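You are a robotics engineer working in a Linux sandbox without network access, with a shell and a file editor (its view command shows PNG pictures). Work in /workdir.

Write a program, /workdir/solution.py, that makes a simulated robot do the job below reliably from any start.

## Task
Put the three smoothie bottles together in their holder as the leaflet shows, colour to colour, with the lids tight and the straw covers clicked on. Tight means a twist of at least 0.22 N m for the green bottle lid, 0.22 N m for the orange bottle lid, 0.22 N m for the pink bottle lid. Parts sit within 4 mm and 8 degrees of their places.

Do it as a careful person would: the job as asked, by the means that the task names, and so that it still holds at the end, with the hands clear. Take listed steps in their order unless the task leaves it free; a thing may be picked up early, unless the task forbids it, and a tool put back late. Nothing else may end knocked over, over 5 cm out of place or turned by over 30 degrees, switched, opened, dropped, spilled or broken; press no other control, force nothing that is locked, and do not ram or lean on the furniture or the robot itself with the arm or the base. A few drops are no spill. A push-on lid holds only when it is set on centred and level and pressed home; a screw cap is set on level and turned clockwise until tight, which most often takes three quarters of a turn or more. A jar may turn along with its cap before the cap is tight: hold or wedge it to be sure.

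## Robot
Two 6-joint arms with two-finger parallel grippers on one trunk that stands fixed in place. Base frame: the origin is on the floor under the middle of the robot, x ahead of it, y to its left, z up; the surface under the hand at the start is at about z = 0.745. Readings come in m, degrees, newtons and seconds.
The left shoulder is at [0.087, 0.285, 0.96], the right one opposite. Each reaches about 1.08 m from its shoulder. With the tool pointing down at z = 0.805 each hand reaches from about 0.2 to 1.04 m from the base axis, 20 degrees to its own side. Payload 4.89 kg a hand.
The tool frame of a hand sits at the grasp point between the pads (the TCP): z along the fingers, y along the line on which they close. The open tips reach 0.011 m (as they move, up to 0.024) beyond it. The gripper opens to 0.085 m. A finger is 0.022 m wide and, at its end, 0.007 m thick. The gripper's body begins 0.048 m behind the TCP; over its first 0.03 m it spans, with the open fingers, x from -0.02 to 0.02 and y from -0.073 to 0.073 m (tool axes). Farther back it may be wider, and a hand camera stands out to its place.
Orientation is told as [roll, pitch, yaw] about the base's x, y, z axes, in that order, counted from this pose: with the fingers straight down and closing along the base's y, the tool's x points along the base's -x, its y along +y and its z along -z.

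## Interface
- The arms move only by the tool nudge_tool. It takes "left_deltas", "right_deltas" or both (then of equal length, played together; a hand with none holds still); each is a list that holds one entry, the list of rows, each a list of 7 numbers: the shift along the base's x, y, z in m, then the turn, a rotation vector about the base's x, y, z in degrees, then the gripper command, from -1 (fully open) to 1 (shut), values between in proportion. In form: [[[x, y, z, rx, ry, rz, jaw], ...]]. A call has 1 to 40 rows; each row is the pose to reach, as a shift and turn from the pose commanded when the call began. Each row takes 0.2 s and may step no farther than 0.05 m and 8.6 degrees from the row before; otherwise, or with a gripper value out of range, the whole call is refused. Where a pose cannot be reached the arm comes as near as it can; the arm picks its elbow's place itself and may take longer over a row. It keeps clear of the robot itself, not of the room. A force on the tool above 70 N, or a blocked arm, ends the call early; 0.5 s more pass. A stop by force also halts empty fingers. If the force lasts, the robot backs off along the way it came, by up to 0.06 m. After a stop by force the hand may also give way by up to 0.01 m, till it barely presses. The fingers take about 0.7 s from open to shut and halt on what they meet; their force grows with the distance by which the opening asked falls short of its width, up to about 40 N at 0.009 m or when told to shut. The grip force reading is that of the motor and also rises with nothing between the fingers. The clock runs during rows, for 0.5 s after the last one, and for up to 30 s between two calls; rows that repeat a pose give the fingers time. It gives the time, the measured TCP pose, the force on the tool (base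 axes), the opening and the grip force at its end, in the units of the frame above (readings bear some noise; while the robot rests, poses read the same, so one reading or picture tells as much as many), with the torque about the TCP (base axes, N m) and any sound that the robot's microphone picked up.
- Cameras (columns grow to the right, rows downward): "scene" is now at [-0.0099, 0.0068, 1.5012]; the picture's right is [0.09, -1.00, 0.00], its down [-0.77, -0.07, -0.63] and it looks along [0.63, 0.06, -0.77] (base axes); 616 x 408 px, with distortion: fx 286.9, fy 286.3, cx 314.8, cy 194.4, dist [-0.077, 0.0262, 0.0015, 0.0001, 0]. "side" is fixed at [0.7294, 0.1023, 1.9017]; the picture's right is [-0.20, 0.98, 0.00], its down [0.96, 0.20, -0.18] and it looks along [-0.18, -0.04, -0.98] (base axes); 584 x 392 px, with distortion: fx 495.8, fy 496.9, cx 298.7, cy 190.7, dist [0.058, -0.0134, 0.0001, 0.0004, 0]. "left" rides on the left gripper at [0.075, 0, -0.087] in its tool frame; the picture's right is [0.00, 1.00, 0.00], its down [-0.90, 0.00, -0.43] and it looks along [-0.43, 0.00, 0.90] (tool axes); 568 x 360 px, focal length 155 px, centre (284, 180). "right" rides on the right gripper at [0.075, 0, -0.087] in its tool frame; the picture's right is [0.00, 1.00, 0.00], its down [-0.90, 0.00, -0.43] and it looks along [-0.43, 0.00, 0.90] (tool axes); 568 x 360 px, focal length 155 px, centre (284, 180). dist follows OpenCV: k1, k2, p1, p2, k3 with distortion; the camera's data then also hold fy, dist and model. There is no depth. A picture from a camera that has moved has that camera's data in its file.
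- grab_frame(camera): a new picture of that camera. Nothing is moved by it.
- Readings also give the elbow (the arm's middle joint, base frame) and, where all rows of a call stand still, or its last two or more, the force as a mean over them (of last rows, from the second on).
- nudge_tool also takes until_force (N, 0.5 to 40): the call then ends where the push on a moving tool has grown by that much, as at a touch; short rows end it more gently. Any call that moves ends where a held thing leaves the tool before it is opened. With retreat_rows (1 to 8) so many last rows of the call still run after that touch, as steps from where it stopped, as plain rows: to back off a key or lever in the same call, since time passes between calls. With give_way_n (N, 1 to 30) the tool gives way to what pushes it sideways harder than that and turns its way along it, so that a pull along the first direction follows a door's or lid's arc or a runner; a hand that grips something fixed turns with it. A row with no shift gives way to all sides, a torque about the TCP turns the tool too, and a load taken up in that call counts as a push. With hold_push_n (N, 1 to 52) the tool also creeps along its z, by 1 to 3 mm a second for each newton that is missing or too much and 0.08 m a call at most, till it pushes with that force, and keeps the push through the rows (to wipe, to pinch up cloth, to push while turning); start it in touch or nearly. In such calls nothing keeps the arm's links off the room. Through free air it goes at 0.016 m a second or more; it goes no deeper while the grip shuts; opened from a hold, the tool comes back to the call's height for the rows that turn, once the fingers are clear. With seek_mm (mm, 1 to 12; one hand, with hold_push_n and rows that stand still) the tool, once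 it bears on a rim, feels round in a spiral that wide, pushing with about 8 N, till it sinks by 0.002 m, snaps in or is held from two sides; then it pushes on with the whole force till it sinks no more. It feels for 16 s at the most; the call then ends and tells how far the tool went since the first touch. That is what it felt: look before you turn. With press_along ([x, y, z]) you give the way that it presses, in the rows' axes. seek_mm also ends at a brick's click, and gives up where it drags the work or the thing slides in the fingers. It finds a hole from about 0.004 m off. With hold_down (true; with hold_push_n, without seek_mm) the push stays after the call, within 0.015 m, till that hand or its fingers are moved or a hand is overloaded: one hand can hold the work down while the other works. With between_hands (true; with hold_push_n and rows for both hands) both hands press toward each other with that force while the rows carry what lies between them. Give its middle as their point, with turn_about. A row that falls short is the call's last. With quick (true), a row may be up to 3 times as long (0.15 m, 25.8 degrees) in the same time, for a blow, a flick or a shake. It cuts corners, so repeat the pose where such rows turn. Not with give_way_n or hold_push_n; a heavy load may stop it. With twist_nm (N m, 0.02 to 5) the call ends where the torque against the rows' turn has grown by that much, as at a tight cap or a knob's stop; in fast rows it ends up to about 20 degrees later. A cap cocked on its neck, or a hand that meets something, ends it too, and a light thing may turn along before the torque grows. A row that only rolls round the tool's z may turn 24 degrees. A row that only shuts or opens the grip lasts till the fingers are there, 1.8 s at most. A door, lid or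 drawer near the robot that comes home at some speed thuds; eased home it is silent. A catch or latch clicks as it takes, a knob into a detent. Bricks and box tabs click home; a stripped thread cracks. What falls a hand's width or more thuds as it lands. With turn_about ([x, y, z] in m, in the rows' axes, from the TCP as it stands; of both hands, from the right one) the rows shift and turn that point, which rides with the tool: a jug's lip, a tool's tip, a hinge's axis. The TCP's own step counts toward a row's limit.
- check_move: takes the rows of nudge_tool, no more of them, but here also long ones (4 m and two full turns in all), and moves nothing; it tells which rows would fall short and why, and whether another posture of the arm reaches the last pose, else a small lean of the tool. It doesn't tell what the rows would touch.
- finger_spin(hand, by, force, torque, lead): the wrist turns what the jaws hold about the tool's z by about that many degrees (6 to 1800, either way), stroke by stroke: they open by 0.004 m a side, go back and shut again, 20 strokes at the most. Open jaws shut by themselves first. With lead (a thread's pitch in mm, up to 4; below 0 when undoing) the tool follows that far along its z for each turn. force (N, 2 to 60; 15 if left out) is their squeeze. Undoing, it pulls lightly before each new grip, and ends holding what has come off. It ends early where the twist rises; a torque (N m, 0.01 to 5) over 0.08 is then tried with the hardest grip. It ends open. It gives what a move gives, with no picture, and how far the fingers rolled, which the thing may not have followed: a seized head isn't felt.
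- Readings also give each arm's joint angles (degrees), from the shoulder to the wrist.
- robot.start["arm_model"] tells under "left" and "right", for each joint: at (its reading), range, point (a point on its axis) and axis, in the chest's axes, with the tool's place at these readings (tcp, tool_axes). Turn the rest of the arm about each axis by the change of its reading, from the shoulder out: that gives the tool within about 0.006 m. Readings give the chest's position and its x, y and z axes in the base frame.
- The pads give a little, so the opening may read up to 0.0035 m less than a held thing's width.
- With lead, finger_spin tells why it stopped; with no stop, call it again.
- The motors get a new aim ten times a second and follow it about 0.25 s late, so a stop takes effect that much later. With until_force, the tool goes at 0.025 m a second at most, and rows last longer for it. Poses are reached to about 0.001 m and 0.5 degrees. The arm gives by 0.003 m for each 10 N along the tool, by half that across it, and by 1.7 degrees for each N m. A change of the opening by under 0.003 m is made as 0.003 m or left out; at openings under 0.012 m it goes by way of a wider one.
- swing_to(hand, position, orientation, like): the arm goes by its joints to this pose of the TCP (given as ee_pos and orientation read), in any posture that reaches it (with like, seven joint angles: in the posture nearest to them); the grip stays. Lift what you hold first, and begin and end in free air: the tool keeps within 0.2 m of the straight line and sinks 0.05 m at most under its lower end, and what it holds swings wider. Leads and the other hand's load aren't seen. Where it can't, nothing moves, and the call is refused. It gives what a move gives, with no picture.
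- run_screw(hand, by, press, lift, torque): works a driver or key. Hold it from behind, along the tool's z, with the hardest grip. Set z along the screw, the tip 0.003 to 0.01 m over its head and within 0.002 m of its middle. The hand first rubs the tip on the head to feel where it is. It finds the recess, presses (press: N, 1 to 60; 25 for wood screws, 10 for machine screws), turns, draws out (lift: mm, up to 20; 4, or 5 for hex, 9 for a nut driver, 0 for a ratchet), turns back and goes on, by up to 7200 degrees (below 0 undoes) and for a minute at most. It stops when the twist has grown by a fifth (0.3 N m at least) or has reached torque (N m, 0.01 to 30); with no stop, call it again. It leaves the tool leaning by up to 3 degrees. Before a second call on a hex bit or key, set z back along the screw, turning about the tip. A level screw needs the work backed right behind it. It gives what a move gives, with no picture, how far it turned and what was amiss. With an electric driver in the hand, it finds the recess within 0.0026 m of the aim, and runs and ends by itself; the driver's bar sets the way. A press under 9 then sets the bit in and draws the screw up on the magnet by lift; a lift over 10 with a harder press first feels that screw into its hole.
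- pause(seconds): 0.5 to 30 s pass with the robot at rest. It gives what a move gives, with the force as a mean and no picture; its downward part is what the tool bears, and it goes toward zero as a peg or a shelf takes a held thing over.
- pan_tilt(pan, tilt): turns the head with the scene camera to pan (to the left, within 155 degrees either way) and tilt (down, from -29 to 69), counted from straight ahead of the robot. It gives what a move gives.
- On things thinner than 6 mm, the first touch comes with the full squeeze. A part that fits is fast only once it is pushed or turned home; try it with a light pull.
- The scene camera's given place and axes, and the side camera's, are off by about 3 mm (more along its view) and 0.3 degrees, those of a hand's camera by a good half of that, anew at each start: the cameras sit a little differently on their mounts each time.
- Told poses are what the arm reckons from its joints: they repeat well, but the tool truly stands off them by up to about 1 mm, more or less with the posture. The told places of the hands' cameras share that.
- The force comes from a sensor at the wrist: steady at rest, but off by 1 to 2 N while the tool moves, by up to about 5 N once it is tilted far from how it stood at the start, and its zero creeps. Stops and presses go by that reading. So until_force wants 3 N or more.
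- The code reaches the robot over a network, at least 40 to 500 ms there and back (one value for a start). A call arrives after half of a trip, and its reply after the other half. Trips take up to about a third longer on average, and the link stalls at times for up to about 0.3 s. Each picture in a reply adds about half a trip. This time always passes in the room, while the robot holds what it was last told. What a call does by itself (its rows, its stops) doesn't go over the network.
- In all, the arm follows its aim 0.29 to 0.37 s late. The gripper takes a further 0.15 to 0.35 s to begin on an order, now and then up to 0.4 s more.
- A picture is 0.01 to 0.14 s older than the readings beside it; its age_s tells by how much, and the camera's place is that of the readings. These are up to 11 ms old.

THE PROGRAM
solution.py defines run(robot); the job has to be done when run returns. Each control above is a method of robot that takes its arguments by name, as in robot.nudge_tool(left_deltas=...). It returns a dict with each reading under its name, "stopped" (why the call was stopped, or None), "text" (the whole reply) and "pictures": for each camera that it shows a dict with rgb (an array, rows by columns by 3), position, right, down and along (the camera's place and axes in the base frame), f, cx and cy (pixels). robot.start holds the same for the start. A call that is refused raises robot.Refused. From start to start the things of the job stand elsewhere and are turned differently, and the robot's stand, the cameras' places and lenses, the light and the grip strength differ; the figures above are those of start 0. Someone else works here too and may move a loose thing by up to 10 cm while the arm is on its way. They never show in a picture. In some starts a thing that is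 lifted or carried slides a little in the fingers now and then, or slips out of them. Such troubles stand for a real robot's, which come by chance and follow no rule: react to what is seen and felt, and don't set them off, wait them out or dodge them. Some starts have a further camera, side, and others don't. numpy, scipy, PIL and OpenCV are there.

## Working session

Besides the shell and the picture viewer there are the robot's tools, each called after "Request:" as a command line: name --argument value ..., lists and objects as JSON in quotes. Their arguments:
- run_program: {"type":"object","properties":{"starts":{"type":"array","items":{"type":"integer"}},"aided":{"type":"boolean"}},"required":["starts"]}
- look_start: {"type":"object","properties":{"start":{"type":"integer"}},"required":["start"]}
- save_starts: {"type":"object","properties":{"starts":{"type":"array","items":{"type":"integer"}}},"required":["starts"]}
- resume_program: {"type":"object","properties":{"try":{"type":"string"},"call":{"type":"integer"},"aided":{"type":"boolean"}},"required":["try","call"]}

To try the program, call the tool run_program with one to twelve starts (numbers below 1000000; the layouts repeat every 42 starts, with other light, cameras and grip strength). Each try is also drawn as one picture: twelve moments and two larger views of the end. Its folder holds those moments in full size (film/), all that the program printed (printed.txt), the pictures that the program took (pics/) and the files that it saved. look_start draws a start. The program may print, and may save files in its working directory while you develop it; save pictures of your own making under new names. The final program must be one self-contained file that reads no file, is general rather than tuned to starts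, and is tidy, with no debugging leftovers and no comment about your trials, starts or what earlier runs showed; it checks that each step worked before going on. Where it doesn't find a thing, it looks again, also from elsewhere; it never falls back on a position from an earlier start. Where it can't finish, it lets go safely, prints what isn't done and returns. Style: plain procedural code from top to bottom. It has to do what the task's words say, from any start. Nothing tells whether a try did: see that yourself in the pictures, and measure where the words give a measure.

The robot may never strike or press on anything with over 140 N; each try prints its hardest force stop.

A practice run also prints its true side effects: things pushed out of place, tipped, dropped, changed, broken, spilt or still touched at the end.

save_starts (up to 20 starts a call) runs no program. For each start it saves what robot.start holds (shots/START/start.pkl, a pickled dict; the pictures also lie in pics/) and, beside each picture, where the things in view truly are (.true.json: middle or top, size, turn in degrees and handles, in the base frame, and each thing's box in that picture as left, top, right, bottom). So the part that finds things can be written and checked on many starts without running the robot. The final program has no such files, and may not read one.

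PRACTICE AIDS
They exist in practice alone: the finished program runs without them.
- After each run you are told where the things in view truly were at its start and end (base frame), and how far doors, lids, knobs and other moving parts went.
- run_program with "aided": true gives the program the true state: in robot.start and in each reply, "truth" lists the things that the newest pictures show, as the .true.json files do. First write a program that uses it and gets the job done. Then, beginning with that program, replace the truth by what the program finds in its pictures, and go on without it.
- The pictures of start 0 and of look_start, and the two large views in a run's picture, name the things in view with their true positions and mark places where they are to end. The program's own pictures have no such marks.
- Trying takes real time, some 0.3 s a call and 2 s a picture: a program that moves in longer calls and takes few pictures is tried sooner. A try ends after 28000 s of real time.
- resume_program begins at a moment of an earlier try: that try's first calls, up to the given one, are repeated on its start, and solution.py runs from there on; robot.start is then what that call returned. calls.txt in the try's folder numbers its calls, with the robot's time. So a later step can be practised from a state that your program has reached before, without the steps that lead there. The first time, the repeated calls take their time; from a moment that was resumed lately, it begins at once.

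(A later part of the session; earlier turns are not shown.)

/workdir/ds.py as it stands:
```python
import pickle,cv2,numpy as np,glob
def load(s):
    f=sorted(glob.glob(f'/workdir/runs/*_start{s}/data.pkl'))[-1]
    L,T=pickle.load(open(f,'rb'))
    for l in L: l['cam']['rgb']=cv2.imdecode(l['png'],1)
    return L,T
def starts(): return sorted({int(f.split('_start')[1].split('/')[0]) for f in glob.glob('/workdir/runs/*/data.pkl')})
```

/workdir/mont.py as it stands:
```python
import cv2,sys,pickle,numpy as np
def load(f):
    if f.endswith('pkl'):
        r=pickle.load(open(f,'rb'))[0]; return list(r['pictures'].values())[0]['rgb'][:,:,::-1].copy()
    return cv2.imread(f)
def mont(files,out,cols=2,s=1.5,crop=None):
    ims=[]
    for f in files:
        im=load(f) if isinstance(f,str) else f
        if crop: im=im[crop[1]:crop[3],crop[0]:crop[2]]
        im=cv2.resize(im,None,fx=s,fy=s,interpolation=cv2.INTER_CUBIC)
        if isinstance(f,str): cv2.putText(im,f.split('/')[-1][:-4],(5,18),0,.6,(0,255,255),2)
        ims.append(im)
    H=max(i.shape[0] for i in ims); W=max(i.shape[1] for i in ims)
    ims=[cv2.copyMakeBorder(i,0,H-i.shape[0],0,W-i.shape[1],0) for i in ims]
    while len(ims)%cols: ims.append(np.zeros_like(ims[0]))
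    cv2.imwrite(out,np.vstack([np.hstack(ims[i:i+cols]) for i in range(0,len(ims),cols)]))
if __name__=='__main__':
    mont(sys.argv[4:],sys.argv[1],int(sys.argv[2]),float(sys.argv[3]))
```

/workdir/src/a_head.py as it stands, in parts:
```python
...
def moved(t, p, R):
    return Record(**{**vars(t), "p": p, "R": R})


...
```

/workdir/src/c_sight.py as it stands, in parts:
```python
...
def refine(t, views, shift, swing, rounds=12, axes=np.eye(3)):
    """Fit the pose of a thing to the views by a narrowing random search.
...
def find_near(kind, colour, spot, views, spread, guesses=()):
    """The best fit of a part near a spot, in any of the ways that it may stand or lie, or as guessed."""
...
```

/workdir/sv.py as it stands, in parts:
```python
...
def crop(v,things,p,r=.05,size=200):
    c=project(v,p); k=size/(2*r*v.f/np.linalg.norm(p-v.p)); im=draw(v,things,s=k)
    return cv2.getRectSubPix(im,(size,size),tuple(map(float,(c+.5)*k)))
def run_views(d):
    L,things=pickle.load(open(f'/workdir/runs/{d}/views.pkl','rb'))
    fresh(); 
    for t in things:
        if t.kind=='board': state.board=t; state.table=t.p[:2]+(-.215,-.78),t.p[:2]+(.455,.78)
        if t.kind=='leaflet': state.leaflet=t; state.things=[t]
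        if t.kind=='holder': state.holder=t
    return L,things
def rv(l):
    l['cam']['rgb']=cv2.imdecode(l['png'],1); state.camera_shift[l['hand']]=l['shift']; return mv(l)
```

Request:
run_program --starts '[53,59,63,47,51,56,58,64,65,66,67,68]' --aided true

```text
start 53: the program ran to its end; ended at 2952 s after 1588 calls; force stops 0; side effects: none; picture: runs/017_start53/film.png
truly, at the start (base frame, m): green smoothie bottle middle [0.577, 0.083, 0.819], turned 153.0 degrees; strainer insert middle [0.498, 0.201, 0.772], turned -30.0 degrees; steel straw middle [0.606, 0.025, 0.841], turned -90.0 degrees; orange smoothie bottle middle [0.481, 0.329, 0.819], turned -114.0 degrees; strainer insert middle [0.325, 0.208, 0.76], turned -53.0 degrees; steel straw middle [0.606, -0.03, 0.841], turned -90.0 degrees; pink smoothie bottle middle [0.619, 0.19, 0.819], turned 143.0 degrees; strainer insert middle [0.358, 0.341, 0.772], turned 109.0 degrees; steel straw middle [0.606, -0.085, 0.841], turned -90.0 degrees; green bottle lid middle [0.457, -0.452, 0.763], turned -13.0 degrees; green straw cover middle [0.551, -0.367, 0.771], turned 109.0 degrees; orange bottle lid middle [0.326, -0.301, 0.77], turned 155.0 degrees; orange straw cover middle [0.53, -0.084, 0.771], turned 82.0 degrees; pink bottle lid middle [0.352, -0.099, 0.775], turned -79.0 degrees; pink straw cover middle [0.662, -0.27, 0.77], turned 121.0 degrees; bottle holder middle [0.461, -0.03, 0.784], turned -90.0 degrees
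truly, at the end (base frame, m): 
Not done: the cover at the orange pocket.
Not done: the cover at the pink pocket.
fitted 13 setbacks 3  cpu 226

start 59: the program ran to its end; ended at 1332 s after 693 calls; force stops 0; side effects: none; picture: runs/017_start59/film.png
truly, at the start (base frame, m): green smoothie bottle middle [0.513, 0.17, 0.819], turned 98.0 degrees; strainer insert middle [0.462, 0.398, 0.772], turned -142.0 degrees; steel straw middle [0.556, 0.075, 0.841], turned -90.0 degrees; orange smoothie bottle middle [0.405, 0.306, 0.819], turned 67.0 degrees; strainer insert middle [0.554, 0.277, 0.772], turned 13.0 degrees; steel straw middle [0.556, 0.02, 0.841], turned -90.0 degrees; pink smoothie bottle middle [0.716, 0.264, 0.772], turned -107.0 degrees; strainer insert middle [0.278, 0.361, 0.766], turned -33.0 degrees; steel straw middle [0.556, -0.035, 0.841], turned -90.0 degrees; green bottle lid middle [0.571, -0.352, 0.775], turned 73.0 degrees; green straw cover middle [0.4, -0.348, 0.77], turned 36.0 degrees; orange bottle lid middle [0.298, -0.111, 0.775], turned 98.0 degrees; orange straw cover middle [0.315, -0.033, 0.77], turned 12.0 degrees; pink bottle lid middle [0.461, -0.215, 0.775], turned -90.0 degrees; pink straw cover middle [0.65, -0.25, 0.759], turned -56.0 degrees; bottle leaflet middle [0.774, 0.008, 0.878], turned -89.0 degrees
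truly, at the end (base frame, m): green smoothie bottle middle [0.413, 0.106, 0.824], turned 85.0 degrees; strainer insert middle [0.411, -0.064, 0.879], turned 150.0 degrees; steel straw middle [0.413, 0.106, 0.85], turned -92.0 degrees; orange smoothie bottle middle [0.412, 0.021, 0.824], turned -5.0 degrees; strainer insert middle [0.413, 0.106, 0.879], turned -21.0 degrees; steel straw middle [0.411, 0.021, 0.85], turned -91.0 degrees; pink smoothie bottle middle [0.411, -0.064, 0.824], turned -94.0 degrees; strainer insert middle [0.412, 0.02, 0.879], turned -77.0 degrees; steel straw middle [0.411, -0.064, 0.85], turned -90.0 degrees; green bottle lid middle [0.413, 0.106, 0.893], turned -168.0 degrees; green straw cover middle [0.413, 0.106, 0.921], turned -7.0 degrees; orange bottle lid middle [0.412, 0.021, 0.893], turned -166.0 degrees; orange straw cover middle [0.412, 0.021, 0.921], turned 52.0 degrees; pink bottle lid middle [0.411, -0.064, 0.893], turned 5.0 degrees; pink straw cover middle [0.411, -0.064, 0.921], turned 173.0 degrees; green towel middle [0.711, -0.518, 0.766], its own corners [[0.751, -0.607, 0.746], [0.676, -0.605, 0.749], [0.621, -0.576, 0.748], [0.749, -0.442, 0.747]], 21% lying open
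fitted 15 setbacks 1  cpu 84

start 63: the program ran to its end; ended at 1374 s after 655 calls; force stops 0; side effects: none; picture: runs/017_start63/film.png
truly, at the start (base frame, m): green smoothie bottle middle [0.647, 0.084, 0.819], turned 90.0 degrees; strainer insert middle [0.496, 0.195, 0.772], turned -90.0 degrees; steel straw middle [0.656, 0.025, 0.841], turned -90.0 degrees; orange smoothie bottle middle [0.603, 0.217, 0.819], turned 68.0 degrees; strainer insert middle [0.423, 0.194, 0.772], turned 64.0 degrees; steel straw middle [0.656, -0.03, 0.841], turned -90.0 degrees; pink smoothie bottle middle [0.658, 0.348, 0.819], turned -146.0 degrees; strainer insert middle [0.439, 0.38, 0.764], turned -1.0 degrees; steel straw middle [0.656, -0.085, 0.841], turned -90.0 degrees; green bottle lid middle [0.588, -0.346, 0.775], turned -62.0 degrees; green straw cover middle [0.491, -0.376, 0.771], turned 149.0 degrees; orange bottle lid middle [0.403, -0.233, 0.775], turned -131.0 degrees; orange straw cover middle [0.591, -0.069, 0.771], turned 172.0 degrees; pink bottle lid middle [0.559, -0.247, 0.775], turned 31.0 degrees; pink straw cover middle [0.707, -0.237, 0.77], turned -26.0 degrees; bottle holder middle [0.511, -0.03, 0.784], turned -90.0 degrees
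truly, at the end (base frame, m): green smoothie bottle middle [0.517, 0.055, 0.824], turned 84.0 degrees; strainer insert middle [0.517, 0.055, 0.879], turned -116.0 degrees; steel straw middle [0.516, 0.055, 0.85], turned -92.0 degrees; orange smoothie bottle middle [0.514, -0.03, 0.824], turned 84.0 degrees; strainer insert middle [0.514, -0.03, 0.879], turned 41.0 degrees; steel straw middle [0.514, -0.03, 0.85], turned -77.0 degrees; pink smoothie bottle middle [0.512, -0.115, 0.824], turned 176.0 degrees; strainer insert middle [0.512, -0.116, 0.879], turned 124.0 degrees; steel straw middle [0.512, -0.115, 0.85], turned -91.0 degrees; green bottle lid middle [0.517, 0.055, 0.893], turned 42.0 degrees; green straw cover middle [0.517, 0.055, 0.921], turned -46.0 degrees; orange bottle lid middle [0.514, -0.03, 0.893], turned -40.0 degrees; orange straw cover middle [0.514, -0.03, 0.921], turned -41.0 degrees; pink bottle lid middle [0.512, -0.115, 0.893], turned 100.0 degrees; pink straw cover middle [0.512, -0.115, 0.921], turned -140.0 degrees
fitted 15 setbacks 1  cpu 78

start 47: the program ran to its end; ended at 1216 s after 672 calls; force stops 0; side effects: none; picture: runs/017_start47/film.png
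truly, at the start (base frame, m): green smoothie bottle middle [0.579, 0.09, 0.819], turned 107.0 degrees; strainer insert middle [0.453, 0.348, 0.772], turned -145.0 degrees; steel straw middle [0.606, 0.025, 0.841], turned -90.0 degrees; orange smoothie bottle middle [0.647, 0.227, 0.819], turned 98.0 degrees; strainer insert middle [0.649, 0.38, 0.765], turned -177.0 degrees; steel straw middle [0.606, -0.03, 0.841], turned -90.0 degrees; pink smoothie bottle middle [0.363, 0.348, 0.819], turned -63.0 degrees; strainer insert middle [0.542, 0.201, 0.772], turned -49.0 degrees; steel straw middle [0.606, -0.085, 0.841], turned -90.0 degrees; green bottle lid middle [0.453, -0.403, 0.775], turned -170.0 degrees; green straw cover middle [0.514, -0.329, 0.771], turned 148.0 degrees; orange bottle lid middle [0.374, -0.2, 0.775], turned -15.0 degrees; orange straw cover middle [0.564, -0.176, 0.771], turned 75.0 degrees; pink bottle lid middle [0.511, -0.265, 0.775], turned -90.0 degrees; pink straw cover middle [0.663, -0.232, 0.77], turned -17.0 degrees; bottle holder middle [0.461, -0.03, 0.784], turned -90.0 degrees
truly, at the end (base frame, m): green smoothie bottle middle [0.466, 0.056, 0.824], turned 84.0 degrees; strainer insert middle [0.464, -0.028, 0.879], turned 164.0 degrees; steel straw middle [0.465, 0.056, 0.85], turned -91.0 degrees; orange smoothie bottle middle [0.464, -0.028, 0.824], turned 85.0 degrees; strainer insert middle [0.462, -0.113, 0.879], turned 44.0 degrees; steel straw middle [0.465, -0.029, 0.85], turned 43.0 degrees; pink smoothie bottle middle [0.462, -0.113, 0.824], turned -6.0 degrees; strainer insert middle [0.466, 0.056, 0.879], turned -79.0 degrees; steel straw middle [0.462, -0.113, 0.85], turned -90.0 degrees; green bottle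 lid middle [0.466, 0.056, 0.893], turned -59.0 degrees; green straw cover middle [0.466, 0.056, 0.921], turned 80.0 degrees; orange bottle lid middle [0.464, -0.028, 0.893], turned 40.0 degrees; orange straw cover middle [0.464, -0.028, 0.921], turned 136.0 degrees; pink bottle lid middle [0.462, -0.113, 0.893], turned -5.0 degrees; pink straw cover middle [0.462, -0.113, 0.921], turned -94.0 degrees
fitted 15 setbacks 1  cpu 88

start 51: the program ran to its end; ended at 1343 s after 694 calls; force stops 0; side effects: none; picture: runs/017_start51/film.png
truly, at the start (base frame, m): green smoothie bottle middle [0.554, 0.088, 0.819], turned -116.0 degrees; strainer insert middle [0.579, 0.429, 0.76], turned -5.0 degrees; steel straw middle [0.606, 0.075, 0.841], turned -90.0 degrees; orange smoothie bottle middle [0.583, 0.255, 0.819], turned 123.0 degrees; strainer insert middle [0.329, 0.383, 0.765], turned -67.0 degrees; steel straw middle [0.606, 0.02, 0.841], turned -90.0 degrees; pink smoothie bottle middle [0.437, 0.487, 0.772], turned -176.0 degrees; strainer insert middle [0.695, 0.329, 0.764], turned -126.0 degrees; steel straw middle [0.606, -0.035, 0.841], turned -90.0 degrees; green bottle lid middle [0.409, -0.331, 0.775], turned 41.0 degrees; green straw cover middle [0.539, -0.335, 0.771], turned -105.0 degrees; orange bottle lid middle [0.325, -0.005, 0.769], turned 98.0 degrees; orange straw cover middle [0.643, -0.134, 0.771], turned 0.0 degrees; pink bottle lid middle [0.33, -0.159, 0.77], turned -65.0 degrees; pink straw cover middle [0.646, -0.246, 0.771], turned 160.0 degrees; bottle holder middle [0.461, 0.02, 0.784], turned -90.0 degrees
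truly, at the end (base frame, m): green smoothie bottle middle [0.464, 0.103, 0.824], turned -95.0 degrees; strainer insert middle [0.462, -0.067, 0.879], turned -62.0 degrees; steel straw middle [0.464, 0.103, 0.85], turned -92.0 degrees; orange smoothie bottle middle [0.463, 0.018, 0.824], turned 175.0 degrees; strainer insert middle [0.464, 0.103, 0.879], turned -79.0 degrees; steel straw middle [0.463, 0.019, 0.85], turned 133.0 degrees; pink smoothie bottle middle [0.462, -0.067, 0.824], turned -4.0 degrees; strainer insert middle [0.463, 0.018, 0.879], turned 5.0 degrees; steel straw middle [0.461, -0.066, 0.85], turned -92.0 degrees; green bottle lid middle [0.464, 0.103, 0.893], turned 154.0 degrees; green straw cover middle [0.464, 0.103, 0.921], turned 88.0 degrees; orange bottle lid middle [0.463, 0.018, 0.893], turned 175.0 degrees; orange straw cover middle [0.463, 0.018, 0.921], turned -26.0 degrees; pink bottle lid middle [0.462, -0.067, 0.893], turned 130.0 degrees; pink straw cover middle [0.462, -0.067, 0.921], turned -145.0 degrees
fitted 15 setbacks 1  cpu 76

start 56: the program ran to its end; ended at 1308 s after 705 calls; force stops 0; side effects: none; picture: runs/017_start56/film.png
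truly, at the start (base frame, m): green smoothie bottle middle [0.621, 0.11, 0.819], turned -168.0 degrees; strainer insert middle [0.651, 0.318, 0.772], turned -98.0 degrees; steel straw middle [0.656, 0.025, 0.841], turned -90.0 degrees; orange smoothie bottle middle [0.432, 0.218, 0.819], turned 2.0 degrees; strainer insert middle [0.564, 0.275, 0.772], turned 177.0 degrees; steel straw middle [0.656, -0.03, 0.841], turned -90.0 degrees; pink smoothie bottle middle [0.815, 0.33, 0.772], turned 105.0 degrees; strainer insert middle [0.403, 0.329, 0.772], turned 47.0 degrees; steel straw middle [0.656, -0.085, 0.841], turned -90.0 degrees; green bottle lid middle [0.537, -0.429, 0.77], turned 15.0 degrees; green straw cover middle [0.632, -0.355, 0.77], turned 128.0 degrees; orange bottle lid middle [0.372, -0.245, 0.769], turned -59.0 degrees; orange straw cover middle [0.704, -0.14, 0.77], turned -130.0 degrees; pink bottle lid middle [0.566, -0.248, 0.775], turned 11.0 degrees; pink straw cover middle [0.753, -0.303, 0.758], turned -160.0 degrees; green towel middle [0.811, -0.568, 0.766], its own corners [[0.852, -0.656, 0.746], [0.776, -0.655, 0.749], [0.721, -0.626, 0.748], [0.849, -0.492, 0.747]], 21% lying open
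truly, at the end (base frame, m): green smoothie bottle middle [0.512, 0.055, 0.824], turned 174.0 degrees; strainer insert middle [0.508, -0.116, 0.879], turned -143.0 degrees; steel straw middle [0.512, 0.054, 0.85], turned -91.0 degrees; orange smoothie bottle middle [0.51, -0.03, 0.824], turned -6.0 degrees; strainer insert middle [0.512, 0.054, 0.879], turned 139.0 degrees; steel straw middle [0.509, -0.031, 0.85], turned -90.0 degrees; pink smoothie bottle middle [0.507, -0.115, 0.824], turned -6.0 degrees; strainer insert middle [0.509, -0.031, 0.879], turned 7.0 degrees; steel straw middle [0.507, -0.115, 0.85], turned -93.0 degrees; green bottle lid middle [0.512, 0.055, 0.893], turned -80.0 degrees; green straw cover middle [0.512, 0.055, 0.921], turned 103.0 degrees; orange bottle lid middle [0.51, -0.03, 0.893], turned 99.0 degrees; orange straw cover middle [0.51, -0.03, 0.921], turned -135.0 degrees; pink bottle lid middle [0.507, -0.115, 0.893], turned 95.0 degrees; pink straw cover middle [0.507, -0.115, 0.921], turned -140.0 degrees
fitted 15 setbacks 1  cpu 81

start 58: the program ran to its end; ended at 1072 s after 616 calls; force stops 0; side effects: none; picture: runs/017_start58/film.png
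truly, at the start (base frame, m): green smoothie bottle middle [0.562, 0.163, 0.819], turned -144.0 degrees; strainer insert middle [0.645, 0.376, 0.772], turned 4.0 degrees; steel straw middle [0.606, 0.075, 0.841], turned -90.0 degrees; orange smoothie bottle middle [0.556, 0.278, 0.819], turned -80.0 degrees; strainer insert middle [0.556, 0.424, 0.76], turned -112.0 degrees; steel straw middle [0.606, 0.02, 0.841], turned -90.0 degrees; pink smoothie bottle middle [0.437, 0.477, 0.772], turned -176.0 degrees; strainer insert middle [0.482, 0.301, 0.772], turned -110.0 degrees; steel straw middle [0.606, -0.035, 0.841], turned -90.0 degrees; green bottle lid middle [0.527, -0.334, 0.775], turned -3.0 degrees; green straw cover middle [0.599, -0.38, 0.763], turned -121.0 degrees; orange bottle lid middle [0.332, -0.11, 0.771], turned 120.0 degrees; orange straw cover middle [0.548, -0.13, 0.771], turned -74.0 degrees; pink bottle lid middle [0.442, -0.208, 0.775], turned 76.0 degrees; pink straw cover middle [0.651, -0.205, 0.77], turned 50.0 degrees; bottle holder middle [0.461, 0.02, 0.784], turned -90.0 degrees
truly, at the end (base frame, m): green smoothie bottle middle [0.466, 0.107, 0.824], turned 173.0 degrees; strainer insert middle [0.463, 0.021, 0.879], turned -38.0 degrees; steel straw middle [0.466, 0.107, 0.85], turned -93.0 degrees; orange smoothie bottle middle [0.463, 0.022, 0.824], turned -96.0 degrees; strainer insert middle [0.46, -0.062, 0.879], turned -176.0 degrees; steel straw middle [0.464, 0.022, 0.85], turned -93.0 degrees; pink smoothie bottle middle [0.46, -0.062, 0.824], turned 83.0 degrees; strainer insert middle [0.467, 0.108, 0.879], turned -145.0 degrees; steel straw middle [0.459, -0.062, 0.85], turned -93.0 degrees; green bottle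 lid middle [0.466, 0.107, 0.893], turned 104.0 degrees; green straw cover middle [0.466, 0.107, 0.921], turned -28.0 degrees; orange bottle lid middle [0.463, 0.022, 0.893], turned -25.0 degrees; orange straw cover middle [0.463, 0.022, 0.921], turned 105.0 degrees; pink bottle lid middle [0.46, -0.062, 0.893], turned 169.0 degrees; pink straw cover middle [0.46, -0.062, 0.921], turned -32.0 degrees
fitted 15 setbacks 1  cpu 71

start 64: the program ran to its end; ended at 1396 s after 751 calls; force stops 0; side effects: none; picture: runs/017_start64/film.png
truly, at the start (base frame, m): green smoothie bottle middle [0.504, 0.066, 0.819], turned -174.0 degrees; strainer insert middle [0.41, 0.476, 0.765], turned 2.0 degrees; steel straw middle [0.556, 0.125, 0.841], turned -90.0 degrees; orange smoothie bottle middle [0.537, 0.482, 0.807], turned 106.0 degrees; strainer insert middle [0.359, 0.442, 0.772], turned -46.0 degrees; steel straw middle [0.556, 0.07, 0.841], turned -90.0 degrees; pink smoothie bottle middle [0.461, 0.351, 0.819], turned 17.0 degrees; strainer insert middle [0.379, 0.356, 0.772], turned -38.0 degrees; steel straw middle [0.556, 0.015, 0.841], turned -90.0 degrees; green bottle lid middle [0.374, -0.267, 0.775], turned 85.0 degrees; green straw cover middle [0.46, -0.171, 0.771], turned 104.0 degrees; orange bottle lid middle [0.374, -0.154, 0.775], turned 115.0 degrees; orange straw cover middle [0.49, 0.173, 0.771], turned -82.0 degrees; pink bottle lid middle [0.276, 0.007, 0.77], turned -89.0 degrees; pink straw cover middle [0.659, -0.147, 0.758], turned 39.0 degrees; bottle holder middle [0.411, 0.07, 0.784], turned -90.0 degrees
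truly, at the end (base frame, m): green smoothie bottle middle [0.416, 0.156, 0.824], turned 83.0 degrees; strainer insert middle [0.412, -0.014, 0.879], turned 93.0 degrees; steel straw middle [0.416, 0.156, 0.85], turned -92.0 degrees; orange smoothie bottle middle [0.414, 0.071, 0.824], turned 83.0 degrees; strainer insert middle [0.414, 0.071, 0.879], turned -115.0 degrees; steel straw middle [0.414, 0.07, 0.85], turned -93.0 degrees; pink smoothie bottle middle [0.411, -0.014, 0.824], turned -4.0 degrees; strainer insert middle [0.416, 0.156, 0.879], turned -74.0 degrees; steel straw middle [0.411, -0.015, 0.85], turned -91.0 degrees; green bottle lid middle [0.416, 0.156, 0.893], turned -147.0 degrees; green straw cover middle [0.416, 0.156, 0.921], turned -45.0 degrees; orange bottle lid middle [0.414, 0.071, 0.893], turned -126.0 degrees; orange straw cover middle [0.414, 0.071, 0.921], turned 17.0 degrees; pink bottle lid middle [0.411, -0.014, 0.893], turned 151.0 degrees; pink straw cover middle [0.411, -0.014, 0.921], turned 167.0 degrees; green towel middle [0.711, -0.468, 0.766], its own corners [[0.751, -0.557, 0.746], [0.676, -0.555, 0.749], [0.621, -0.526, 0.748], [0.749, -0.392, 0.747]], 21% lying open
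fitted 15 setbacks 2  cpu 90

start 65: the program ran to its end; ended at 1377 s after 716 calls; force stops 0; side effects: none; picture: runs/017_start65/film.png
truly, at the start (base frame, m): green smoothie bottle middle [0.617, 0.216, 0.819], turned 51.0 degrees; strainer insert middle [0.46, 0.297, 0.772], turned -168.0 degrees; steel straw middle [0.656, 0.125, 0.841], turned -90.0 degrees; orange smoothie bottle middle [0.665, 0.486, 0.807], turned -174.0 degrees; strainer insert middle [0.644, 0.395, 0.772], turned -61.0 degrees; steel straw middle [0.656, 0.07, 0.841], turned -90.0 degrees; pink smoothie bottle middle [0.793, 0.404, 0.772], turned 104.0 degrees; strainer insert middle [0.559, 0.369, 0.772], turned 126.0 degrees; steel straw middle [0.656, 0.015, 0.841], turned -90.0 degrees; green bottle lid middle [0.531, -0.277, 0.775], turned -128.0 degrees; green straw cover middle [0.443, -0.233, 0.771], turned -167.0 degrees; orange bottle lid middle [0.38, -0.205, 0.77], turned 172.0 degrees; orange straw cover middle [0.588, -0.002, 0.771], turned -66.0 degrees; pink bottle lid middle [0.561, -0.165, 0.775], turned -90.0 degrees; pink straw cover middle [0.67, -0.094, 0.771], turned 44.0 degrees; bottle holder middle [0.511, 0.07, 0.784], turned -90.0 degrees
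truly, at the end (base frame, m): green smoothie bottle middle [0.514, 0.157, 0.824], turned -5.0 degrees; strainer insert middle [0.514, 0.158, 0.879], turned 165.0 degrees; steel straw middle [0.513, 0.157, 0.85], turned -87.0 degrees; orange smoothie bottle middle [0.512, 0.072, 0.824], turned 175.0 degrees; strainer insert middle [0.511, -0.012, 0.879], turned -116.0 degrees; steel straw middle [0.512, 0.072, 0.85], turned -91.0 degrees; pink smoothie bottle middle [0.511, -0.013, 0.824], turned 175.0 degrees; strainer insert middle [0.512, 0.071, 0.879], turned 85.0 degrees; steel straw middle [0.511, -0.012, 0.85], turned -92.0 degrees; green bottle lid middle [0.514, 0.157, 0.893], turned -5.0 degrees; green straw cover middle [0.514, 0.157, 0.921], turned 143.0 degrees; orange bottle lid middle [0.512, 0.072, 0.893], turned 72.0 degrees; orange straw cover middle [0.512, 0.072, 0.921], turned 120.0 degrees; pink bottle lid middle [0.511, -0.013, 0.893], turned -1.0 degrees; pink straw cover middle [0.511, -0.013, 0.921], turned -17.0 degrees
fitted 15 setbacks 2  cpu 79

start 66: the program ran to its end; ended at 1442 s after 687 calls; force stops 0; side effects: none; picture: runs/017_start66/film.png
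truly, at the start (base frame, m): green smoothie bottle middle [0.42, 0.041, 0.819], turned 54.0 degrees; strainer insert middle [0.733, 0.188, 0.765], turned -77.0 degrees; steel straw middle [0.656, -0.025, 0.841], turned -90.0 degrees; orange smoothie bottle middle [0.587, 0.206, 0.819], turned 153.0 degrees; strainer insert middle [0.376, 0.175, 0.76], turned -4.0 degrees; steel straw middle [0.656, -0.08, 0.841], turned -90.0 degrees; pink smoothie bottle middle [0.426, 0.396, 0.772], turned -3.0 degrees; strainer insert middle [0.493, 0.14, 0.772], turned 27.0 degrees; steel straw middle [0.656, -0.135, 0.841], turned -90.0 degrees; green bottle lid middle [0.455, -0.478, 0.77], turned -114.0 degrees; green straw cover middle [0.428, -0.367, 0.77], turned -131.0 degrees; orange bottle lid middle [0.385, -0.222, 0.772], turned 100.0 degrees; orange straw cover middle [0.631, 0.015, 0.77], turned -81.0 degrees; pink bottle lid middle [0.735, -0.405, 0.77], turned -39.0 degrees; pink straw cover middle [0.632, -0.298, 0.77], turned -45.0 degrees; bottle holder middle [0.511, -0.08, 0.784], turned -90.0 degrees
truly, at the end (base frame, m): green smoothie bottle middle [0.514, 0.005, 0.824], turned 85.0 degrees; strainer insert middle [0.512, -0.164, 0.879], turned -122.0 degrees; steel straw middle [0.514, 0.005, 0.85], turned -76.0 degrees; orange smoothie bottle middle [0.513, -0.08, 0.824], turned 175.0 degrees; strainer insert middle [0.513, -0.08, 0.879], turned -31.0 degrees; steel straw middle [0.513, -0.079, 0.85], turned -91.0 degrees; pink smoothie bottle middle [0.512, -0.165, 0.824], turned 175.0 degrees; strainer insert middle [0.514, 0.005, 0.879], turned 6.0 degrees; steel straw middle [0.512, -0.164, 0.85], turned -92.0 degrees; green bottle lid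 middle [0.514, 0.005, 0.893], turned -27.0 degrees; green straw cover middle [0.514, 0.005, 0.921], turned 44.0 degrees; orange bottle lid middle [0.513, -0.08, 0.893], turned 41.0 degrees; orange straw cover middle [0.513, -0.08, 0.921], turned 91.0 degrees; pink bottle lid middle [0.512, -0.165, 0.893], turned -137.0 degrees; pink straw cover middle [0.512, -0.165, 0.921], turned -144.0 degrees
fitted 15 setbacks 0  cpu 88

start 67: the program ran to its end; ended at 1402 s after 655 calls; force stops 0; side effects: none; picture: runs/017_start67/film.png
truly, at the start (base frame, m): green smoothie bottle middle [0.71, 0.194, 0.819], turned 61.0 degrees; strainer insert middle [0.453, 0.348, 0.772], turned 132.0 degrees; steel straw middle [0.706, 0.125, 0.841], turned -90.0 degrees; orange smoothie bottle middle [0.46, 0.54, 0.772], turned -168.0 degrees; strainer insert middle [0.57, 0.475, 0.76], turned -78.0 degrees; steel straw middle [0.706, 0.07, 0.841], turned -90.0 degrees; pink smoothie bottle middle [0.628, 0.542, 0.772], turned 9.0 degrees; strainer insert middle [0.62, 0.294, 0.772], turned -166.0 degrees; steel straw middle [0.706, 0.015, 0.841], turned -90.0 degrees; green bottle lid middle [0.477, -0.201, 0.775], turned 43.0 degrees; green straw cover middle [0.576, -0.348, 0.758], turned -124.0 degrees; orange bottle lid middle [0.633, -0.162, 0.775], turned 20.0 degrees; orange straw cover middle [0.643, 0.169, 0.77], turned 5.0 degrees; pink bottle lid middle [0.435, -0.08, 0.772], turned -58.0 degrees; pink straw cover middle [0.711, -0.122, 0.77], turned -40.0 degrees; bottle holder middle [0.561, 0.07, 0.784], turned -90.0 degrees
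truly, at the end (base frame, m): green smoothie bottle middle [0.562, 0.157, 0.824], turned 85.0 degrees; strainer insert middle [0.562, 0.071, 0.879], turned 95.0 degrees; orange smoothie bottle middle [0.561, 0.072, 0.824], turned 85.0 degrees; strainer insert middle [0.561, -0.013, 0.879], turned -131.0 degrees; steel straw middle [0.561, 0.072, 0.85], turned -91.0 degrees; pink smoothie bottle middle [0.561, -0.013, 0.824], turned 84.0 degrees; strainer insert middle [0.562, 0.157, 0.879], turned 173.0 degrees; steel straw middle [0.56, -0.013, 0.85], turned -92.0 degrees; green bottle lid middle [0.562, 0.157, 0.893], turned 161.0 degrees; green straw cover middle [0.562, 0.157, 0.921], turned 57.0 degrees; orange bottle lid middle [0.561, 0.072, 0.893], turned 118.0 degrees; orange straw cover middle [0.561, 0.072, 0.921], turned -171.0 degrees; pink bottle lid middle [0.561, -0.013, 0.893], turned 121.0 degrees; pink straw cover middle [0.561, -0.013, 0.921], turned -63.0 degrees
fitted 15 setbacks 0  cpu 76

start 68: the program ran to its end; ended at 2180 s after 1150 calls; force stops 0; side effects: none; picture: runs/017_start68/film.png
truly, at the start (base frame, m): green smoothie bottle middle [0.632, 0.098, 0.819], turned -175.0 degrees; strainer insert middle [0.667, 0.383, 0.76], turned 116.0 degrees; steel straw middle [0.656, 0.025, 0.841], turned -90.0 degrees; orange smoothie bottle middle [0.64, 0.199, 0.819], turned -141.0 degrees; strainer insert middle [0.546, 0.387, 0.764], turned -3.0 degrees; steel straw middle [0.656, -0.03, 0.841], turned -90.0 degrees; pink smoothie bottle middle [0.452, 0.337, 0.819], turned -71.0 degrees; strainer insert middle [0.471, 0.254, 0.772], turned 141.0 degrees; steel straw middle [0.656, -0.085,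 0.841], turned -90.0 degrees; green bottle lid middle [0.434, -0.42, 0.772], turned 175.0 degrees; green straw cover middle [0.498, -0.459, 0.759], turned -78.0 degrees; orange bottle lid middle [0.494, -0.267, 0.775], turned 84.0 degrees; orange straw cover middle [0.646, -0.132, 0.771], turned -94.0 degrees; pink bottle lid middle [0.379, -0.283, 0.77], turned -153.0 degrees; pink straw cover middle [0.673, -0.195, 0.771], turned -63.0 degrees; bottle leaflet middle [0.862, 0.082, 0.878], turned -95.0 degrees
truly, at the end (base frame, m): green smoothie bottle middle [0.515, 0.056, 0.824], turned -96.0 degrees; strainer insert middle [0.512, -0.114, 0.879], turned 54.0 degrees; steel straw middle [0.515, 0.056, 0.85], turned -91.0 degrees; orange smoothie bottle middle [0.513, -0.029, 0.824], turned -96.0 degrees; strainer insert middle [0.513, -0.029, 0.879], turned 90.0 degrees; steel straw middle [0.513, -0.029, 0.85], turned 43.0 degrees; pink smoothie bottle middle [0.512, -0.114, 0.824], turned -95.0 degrees; strainer insert middle [0.515, 0.057, 0.879], turned 117.0 degrees; steel straw middle [0.511, -0.113, 0.85], turned 118.0 degrees; green bottle lid middle [0.515, 0.056, 0.893], turned 9.0 degrees; green straw cover middle [0.515, 0.056, 0.921], turned -50.0 degrees; orange bottle lid middle [0.513, -0.029, 0.893], turned 178.0 degrees; orange straw cover middle [0.475, -0.549, 0.767], turned 28.0 degrees; pink bottle lid middle [0.512, -0.114, 0.893], turned 165.0 degrees; pink straw cover middle [0.512, -0.114, 0.921], turned -35.0 degrees
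Not done: the cover at the orange pocket.
fitted 14 setbacks 4  cpu 167
```

View /workdir/runs/017_start68/film.png

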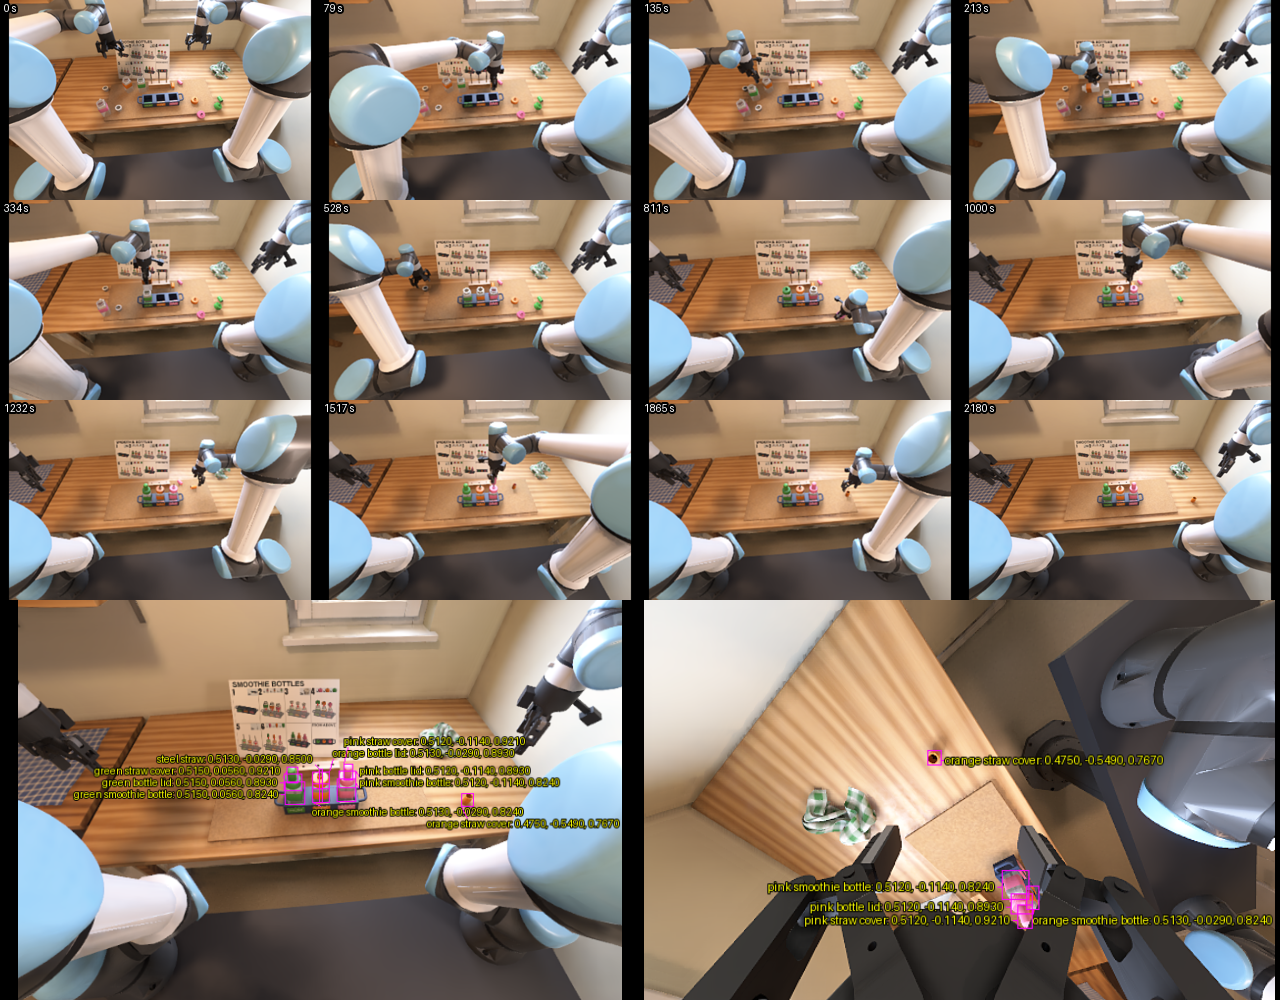

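```bash
cd /workdir; grep -E "cover|set down|SETBACK" runs/017_start68/log.txt | tail -n +5 | cut -c1-170 | head -70
```

```text
  49  126.0 set down 24.5
  94  202.2 SETBACK advance bottle orange the bottle has slid in the fingers | None
 125  260.9 SETBACK advance bottle orange the bottle is not where it was | None
 143  299.9 set down 1.5
 239  471.1 set down 0.1
 310  600.7 set down -0.6
 422  821.8 set down 2.4
 561 1085.9 > advance cover green
 569 1102.3 studied cover green right 4 [ 0.4977 -0.4581  0.7591] 92 0.89 dz 0.7
 571 1106.8 before grasp cover [-0.3 -0.2  0. ] 0.8 lean 38 0.043
 574 1114.2 gripped cover 0.0267 33.7 [-2.5, -0.4, -0.1]
 578 1123.7 set down 0.5
 581 1128.5 > advance cover green
 589 1143.8 studied cover green right 4 [ 0.4958 -0.3697  0.779 ] 0 0.89 dz 0.8
 591 1145.7 before grasp cover [-0.1  0.4  0. ] 0.97 lean 0 0.043
 594 1151.6 gripped cover 0.0264 33.9 [-1.2, 1.1, -0.4]
 598 1157.3 in hand cover 0.2 2.7 0.9
 598 1157.3 aim cover [0.5159 0.056  0.8925] 0.77 [-0.3 -0.5  0. ] 0.5
 603 1166.8 lowered cover (0, 0) True 10.5 [-2.1, 1.7, -0.4]
 606 1172.3 lowered cover (1.5, 0) True 11.2 [-1.3, 1.1, -0.1]
 609 1178.8 lowered cover (-1.5, 0) True 0.6 [-0.9, 1.3, -0.1]
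 614 1187.2 > advance cover orange
 622 1201.4 studied cover orange right 4 [ 0.6459 -0.1317  0.7709] 89 0.71 dz 1.0
 624 1204.0 before grasp cover [-0.  -0.6  0. ] 0.46 lean 1 0.06
 627 1210.3 gripped cover 0.044 33.4 [-1.5, 1.5, -0.4]
 631 1219.3 set down 0.6
 634 1223.3 > advance cover orange
 642 1239.1 studied cover orange right 4 [ 0.6161 -0.2896  0.7706] 89 0.54 dz -0.1
 644 1242.0 before grasp cover [-0.4 -3.5  0. ] 0.55 lean 38 0.043
 647 1248.6 gripped cover 0.026 33.9 [-1.4, -0.2, 1.9]
 650 1255.4 SETBACK advance cover orange the right arm was stopped on its way | stopped in row 23 (right hand): the held thing left the tool; the commanded pose is now th
 650 1255.4 > advance cover orange
 650 1255.4 LOST cover [ 0.615 -0.29   0.804]
 668 1282.7 gone cover pink [ 0.677 -0.193  0.771] 0.05
 668 1282.7 found cover pink [ 0.666 -0.165  0.771] 89 0.56
 668 1282.7 found cover orange [ 0.686 -0.222  0.771] 92 0.4
 668 1282.7 > advance cover orange
 676 1300.0 studied cover orange right 4 [ 0.6906 -0.2202  0.7711] 89 0.69 dz 0.4
 678 1302.7 before grasp cover [ 1.  -0.7  0. ] 0.85 lean 30 0.043
 681 1310.0 gripped cover 0.0264 33.9 [-1.5, -0.6, 0.9]
 686 1320.2 set down 3.8
 689 1324.7 > advance cover orange
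 697 1339.8 studied cover orange right 4 [ 0.6749 -0.2693  0.7793] 179 0.79 dz 0.3
 699 1344.2 before grasp cover [-0.1  0.3  0. ] 0.71 lean 1 0.043
 702 1350.8 gripped cover 0.0264 33.8 [-1.4, 1.4, -0.3]
 706 1359.7 set down -0.0
 709 1364.2 > advance cover orange
 717 1379.7 studied cover orange right 4 [ 0.6748 -0.3493  0.7793] 179 0.81 dz 0.3
 719 1385.0 before grasp cover [0.3 0.5 0. ] 0.62 lean 40 0.043
 722 1392.2 gripped cover 0.026 34.0 [1.1, 2.2, 1.2]
 726 1398.0 set down 0.0
 729 1403.1 > advance cover orange
 737 1416.4 studied cover orange right 4 [ 0.6145 -0.3693  0.7795] 178 0.78 dz -0.5
 739 1421.6 before grasp cover [ 0.5 -0.1  0. ] 0.65 lean 41 0.043
 742 1427.8 gripped cover 0.026 33.8 [1.8, 3.8, -0.6]
 746 1433.6 set down -0.5
 749 1438.2 > advance cover pink
 757 1451.9 studied cover pink right 4 [ 0.6608 -0.1661  0.7708] 91 0.77 dz 0.5
 759 1455.6 before grasp cover [-2.1 -0.8  0. ] 0.78 lean 38 0.043
 762 1462.0 gripped cover 0.0264 34.1 [1.7, 2.1, 0.7]
 767 1474.3 set down 0.3
 770 1478.7 > advance cover pink
 778 1494.0 studied cover pink right 4 [ 0.6761 -0.2093  0.779 ] 0 0.81 dz 0.0
 780 1495.9 before grasp cover [-0.4 -0.1  0. ] 0.9 lean 0 0.043
 783 1503.3 gripped cover 0.0267 34.5 [-0.3, 1.8, -0.5]
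 787 1507.7 in hand cover 0.2 0.7 0.85
 787 1507.7 aim cover [ 0.5096 -0.1127  0.8925] 0.59 [-2.6  0.8  0. ] -0.2
 790 1513.9 lowered cover (0, 0) True 8.5 [-0.7, 1.7, -0.6]
 795 1521.9 lowered cover (1.5, 0) True 9.0 [0.0, 1.7, -0.6]
 800 1529.7 lowered cover (-1.5, 0) True 11.4 [-0.9, 1.4, 0.0]
```

```bash
cd /workdir; sed -n '/^  3[0-9] /,/^  6[0-9] /p' runs/017_start68/log.txt | tail -n 12| cut -c1-170; echo ...; sed -n '/^  8[0-9] /,/^ 14[0-9] /p' runs/017_start68/log.txt | cut -c1-170; echo; grep -E "studied cover|SETBACK|LOST|hemmed" runs/017_start53/log.txt | cut -c1-150 | head -24
```

```text
  30   84.6 holder [-0.2 -0.5  0. ] 0.2 0.57
  30   84.6 calibrated left [ 0.1 -0.4  0. ] [ 0.5114 -0.0305  0.807 ]
  30   84.6 > advance bottle green
  38  105.1 studied bottle green left 4 [0.6323 0.0981 0.819 ] 0 0.41 dz 1.9
  40  108.7 before grasp bottle [ 0.8 -0.8  0. ] 0.53 lean 0 0.07
  43  115.5 gripped bottle 0.0542 33.2 [-0.4, 0.6, -0.3]
  47  119.7 in hand bottle 8.3 3.2 0.29
  47  119.7 SETBACK advance bottle green the bottle has slid in the fingers | None
  47  119.7 > advance bottle green
  49  126.0 set down 24.5
  60  145.9 studied bottle green left 4 [0.5757 0.2892 0.819 ] 0 0.44 dz 1.0
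...
  85  187.7 studied bottle orange left 4 [0.6401 0.1989 0.819 ] 0 0.43 dz 0.5
  87  190.3 before grasp bottle [-0.3  1.   0. ] 0.25 lean 0 0.07
  90  197.4 gripped bottle 0.0549 33.2 [-0.1, -0.3, -0.2]
  94  202.2 in hand bottle 3.3 0.8 0.35
  94  202.2 SETBACK advance bottle orange the bottle has slid in the fingers | None
  94  202.2 > advance bottle orange
  95  202.2   text ['heard: thud', 'stopped in row 13 (left hand): the held thing left the tool; the commanded pose is now the measured one']
 116  242.0 holder [-0.3 -0.9  0. ] -0.5 0.47
 116  242.0 > advance bottle orange
 125  260.9 studied bottle orange left 4 [0.6436 0.1397 0.7909] 99 0.15 dz -2.9
 125  260.9 found bottle orange [0.64  0.183 0.784] 90 0.42
 125  260.9 SETBACK advance bottle orange the bottle is not where it was | None
 125  260.9 > advance bottle orange
 133  278.0 studied bottle orange left 4 [0.6399 0.1832 0.7851] 91 0.39 dz -0.3
 135  281.1 before grasp bottle [-0.3 -1.   0. ] 0.6 lean 30 0.07
 138  288.0 gripped bottle 0.0539 33.7 [-1.4, -0.6, 1.5]
 143  299.9 set down 1.5

 105  206.5 SETBACK advance bottle pink the left arm was stopped on its way | stopped in row 4 (left hand): the held thing left the tool; the commande
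 107  212.0 LOST bottle [0.605 0.154 0.841]
 247  446.6 SETBACK advance lid green the lid has slid in the fingers | None
 269  493.4 SETBACK advance lid green the left arm was stopped on its way | stopped in row 9 (left hand): the held thing left the tool; the commanded 
 271  497.4 LOST lid [0.606 0.174 0.796]
 544 1005.9 studied cover green right 4 [ 0.5507 -0.3667  0.7708] 89 0.86 dz 0.5
 565 1045.9 studied cover green right 4 [ 0.5446 -0.3653  0.779 ] 0 0.82 dz 0.4
 592 1094.1 studied cover orange right 4 [ 0.5297 -0.0834  0.7709] 89 0.65 dz 0.1
 613 1140.0 studied cover orange right 4 [ 0.6236 -0.1858  0.7705] 90 0.6 dz -0.2
 633 1175.0 studied cover orange right 4 [ 0.5684 -0.3065  0.7716] 87 0.62 dz -1.4
 653 1214.5 studied cover orange right 4 [ 0.5649 -0.306   0.7794] 178 0.71 dz -0.8
 673 1248.9 studied cover orange right 4 [ 0.5853 -0.3648  0.7793] 179 0.7 dz -0.0
 693 1288.1 studied cover orange right 4 [ 0.5037 -0.3657  0.7793] 179 0.71 dz -0.0
 713 1325.5 studied cover orange right 4 [ 0.425  -0.3657  0.7794] 178 0.71 dz -0.8
 733 1366.5 studied cover orange right 4 [ 0.4246 -0.4463  0.7671] 179 0.74 dz -0.5
 753 1403.0 studied cover pink right 4 [ 0.6649 -0.2675  0.7714] 88 0.69 dz -0.8
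 774 1442.8 studied cover pink right 4 [ 0.6254 -0.2661  0.7792] 179 0.65 dz -0.3
 794 1482.4 studied cover pink right 4 [ 0.6245 -0.2068  0.7792] 179 0.66 dz -0.2
 814 1519.8 studied cover pink right 4 [ 0.5652 -0.2854  0.779 ] 180 0.65 dz 0.1
 834 1558.4 studied cover pink right 4 [ 0.5647 -0.3669  0.7792] 179 0.67 dz -0.2
 854 1594.4 studied cover pink right 4 [ 0.5641 -0.4462  0.7672] 179 0.67 dz 0.0
 874 1634.3 studied cover pink right 4 [ 0.4839 -0.4459  0.7671] 179 0.66 dz 0.1
 894 1670.9 studied cover pink right 4 [ 0.4846 -0.3661  0.7791] 180 0.68 dz 0.1
 914 1708.6 studied cover orange right 4 [ 0.4243 -0.5264  0.7674] 178 0.78 dz 0.1
```

```bash
cd /workdir; for s in 59 63 47 51 56 58 64 65; do echo "== $s"; grep -E "SETBACK|LOST|hemmed|gone|out of reach" runs/017_start$s/log.txt | cut -c1-200; done; grep -h "set down" runs/01[57]*/log.txt | awk '{print int($5+100.5)-100}' | sort -n | uniq -c | tr '\n' ';'; echo; cat v/p1.txt | grep -E "SETBACK|^\[" | cut -c1-500
```

```text
== 59
  97  203.8 SETBACK advance bottle pink the left arm was stopped on its way | stopped in row 5 (left hand): the held thing left the tool; the commanded pose is now the measured one
  97  203.8 LOST bottle [0.715 0.264 0.96 ]
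== 63
 438  917.3 SETBACK advance straw orange the seat for the straw is not to be seen | None
== 47
 184  334.3 SETBACK advance strainer pink the strainer is not where it was | None
== 51
 663 1280.7 SETBACK advance cover pink the cover has slid in the fingers | None
== 56
 466  872.9 SETBACK advance straw green the straw does not sit in its place | None
== 58
 583 1013.4 SETBACK advance cover pink the cover has slid in the fingers | None
== 64
  46  120.1 SETBACK advance bottle green the left arm was stopped on its way | stopped in row 19 (left hand): the held thing left the tool; the commanded pose is now the measured one
  48  124.3 LOST bottle [0.557 0.268 0.815]
 618 1158.1 SETBACK advance cover orange the left arm was stopped on its way | stopped in row 4 (left hand): the held thing left the tool; the commanded pose is now the measured one
 618 1158.1 LOST cover [0.577 0.248 0.845]
== 65
 509  979.6 SETBACK advance cover green the cover has moved | None
 517  992.8 SETBACK advance cover green the cover is not where it was | None
      1 -4;      3 -2;     14 -1;    126 0;     63 1;     26 2;      4 3;      3 4;      1 5;      1 17;      1 25;      2 26;
[('bottle F', 92), ('bottle RSF', 6), ('bottle SF', 28), ('cover ERSF', 1), ('cover ESF', 16), ('cover RRRRSF', 1), ('cover RRSF', 3), ('cover RSF', 33), ('cover SF', 72), ('lid F', 80), ('lid SF', 46), ('strainer F', 100), ('strainer RSF', 2), ('strainer SF', 24), ('straw F', 126)]
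[('bottle F', 92), ('bottle RSF', 6), ('bottle SF', 28), ('cover ESF', 17), ('cover RRRSF', 1), ('cover RRSF', 5), ('cover RSF', 30), ('cover SF', 73), ('lid F', 80), ('lid SF', 46), ('strainer F', 100), ('strainer RSF', 3), ('strainer SF', 23), ('straw F', 126)]
23 15 H [0.51 0.07] ['cover orange [ 0.077 -0.072] tilt 90 E', 'cover pink [ 0.159 -0.164] tilt 90 '] {'SETBACK advance cover orange the left arm has no free way': 10, 'SETBACK advance cover pink the left arm has no free way': 10} 15s
[('bottle F', 92), ('bottle RSF', 6), ('bottle SF', 28), ('cover ', 1), ('cover E', 1), ('cover ERRRSF', 1), ('cover ESF', 10), ('cover RRSF', 8), ('cover RSF', 39), ('cover SF', 66), ('lid F', 80), ('lid SF', 46), ('strainer F', 100), ('strainer RSF', 3), ('strainer SF', 23), ('straw F', 126)]
[('bottle F', 92), ('bottle RSF', 5), ('bottle SF', 29), ('cover ESF', 18), ('cover RRRSF', 1), ('cover RRSF', 2), ('cover RSF', 36), ('cover SF', 69), ('lid F', 80), ('lid SF', 46), ('strainer F', 100), ('strainer RSF', 4), ('strainer SF', 22), ('straw F', 126)]
```

```bash
cd /workdir; cat > t29.py <<'E'
# t29.py run call kind colour x y : study views ending at call, both directions
from sv import *
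import sys
from mont import mont
ims=[]
for spec in sys.argv[1:]:
    d,call,col,x,y=spec.split(','); call=int(call)
    L,things=run_views(d); V=[rv(l) for l in L if call-7<=l['call']<=call and 'views_round' in l['tag']]
    t=find_near('cover',col,np.array([float(x),float(y),.77]),V,.004)
    f=refine(moved(t,t.p,t.R*(1,-1,-1)),V,.003,7)
    print(spec,t.R[:,2].round(2),round(t.merit),round(t.share,2),'|',f.R[:,2].round(2),round(f.merit),round(f.share,2))
    for v in V: ims+= [crop(v,[],t.p,.04,160),crop(v,[t],t.p,.04,160)]
mont(ims,'v/a.png',8,1)
E
python t29.py 017_start53,592,orange,.5297,-.0834 017_start53,633,orange,.5684,-.3065 017_start53,753,pink,.6649,-.2675 017_start68,676,orange,.6906,-.2202 017_start68,642,orange,.6161,-.2896 017_start53,544,green,.5507,-.3667
```

```text
017_start53,592,orange,.5297,-.0834 [-0.99  0.15  0.02] 151 0.6 | [ 0.99 -0.12  0.05] 137 0.59
017_start53,633,orange,.5684,-.3065 [ 0.98 -0.18  0.06] 234 0.63 | [-0.98  0.17 -0.02] 231 0.62
017_start53,753,pink,.6649,-.2675 [0.82 0.58 0.03] 268 0.69 | [-0.82 -0.57  0.  ] 265 0.69
017_start68,676,orange,.6906,-.2202 [-0.76  0.65 -0.  ] 271 0.69 | [ 0.76 -0.65  0.03] 268 0.69
017_start68,642,orange,.6161,-.2896 [ 0.07 -1.    0.02] 195 0.54 | [-0.06  1.   -0.03] 177 0.5
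017_start53,544,green,.5507,-.3667 [0.94 0.33 0.03] 354 0.86 | [-0.94 -0.33 -0.01] 309 0.77
```

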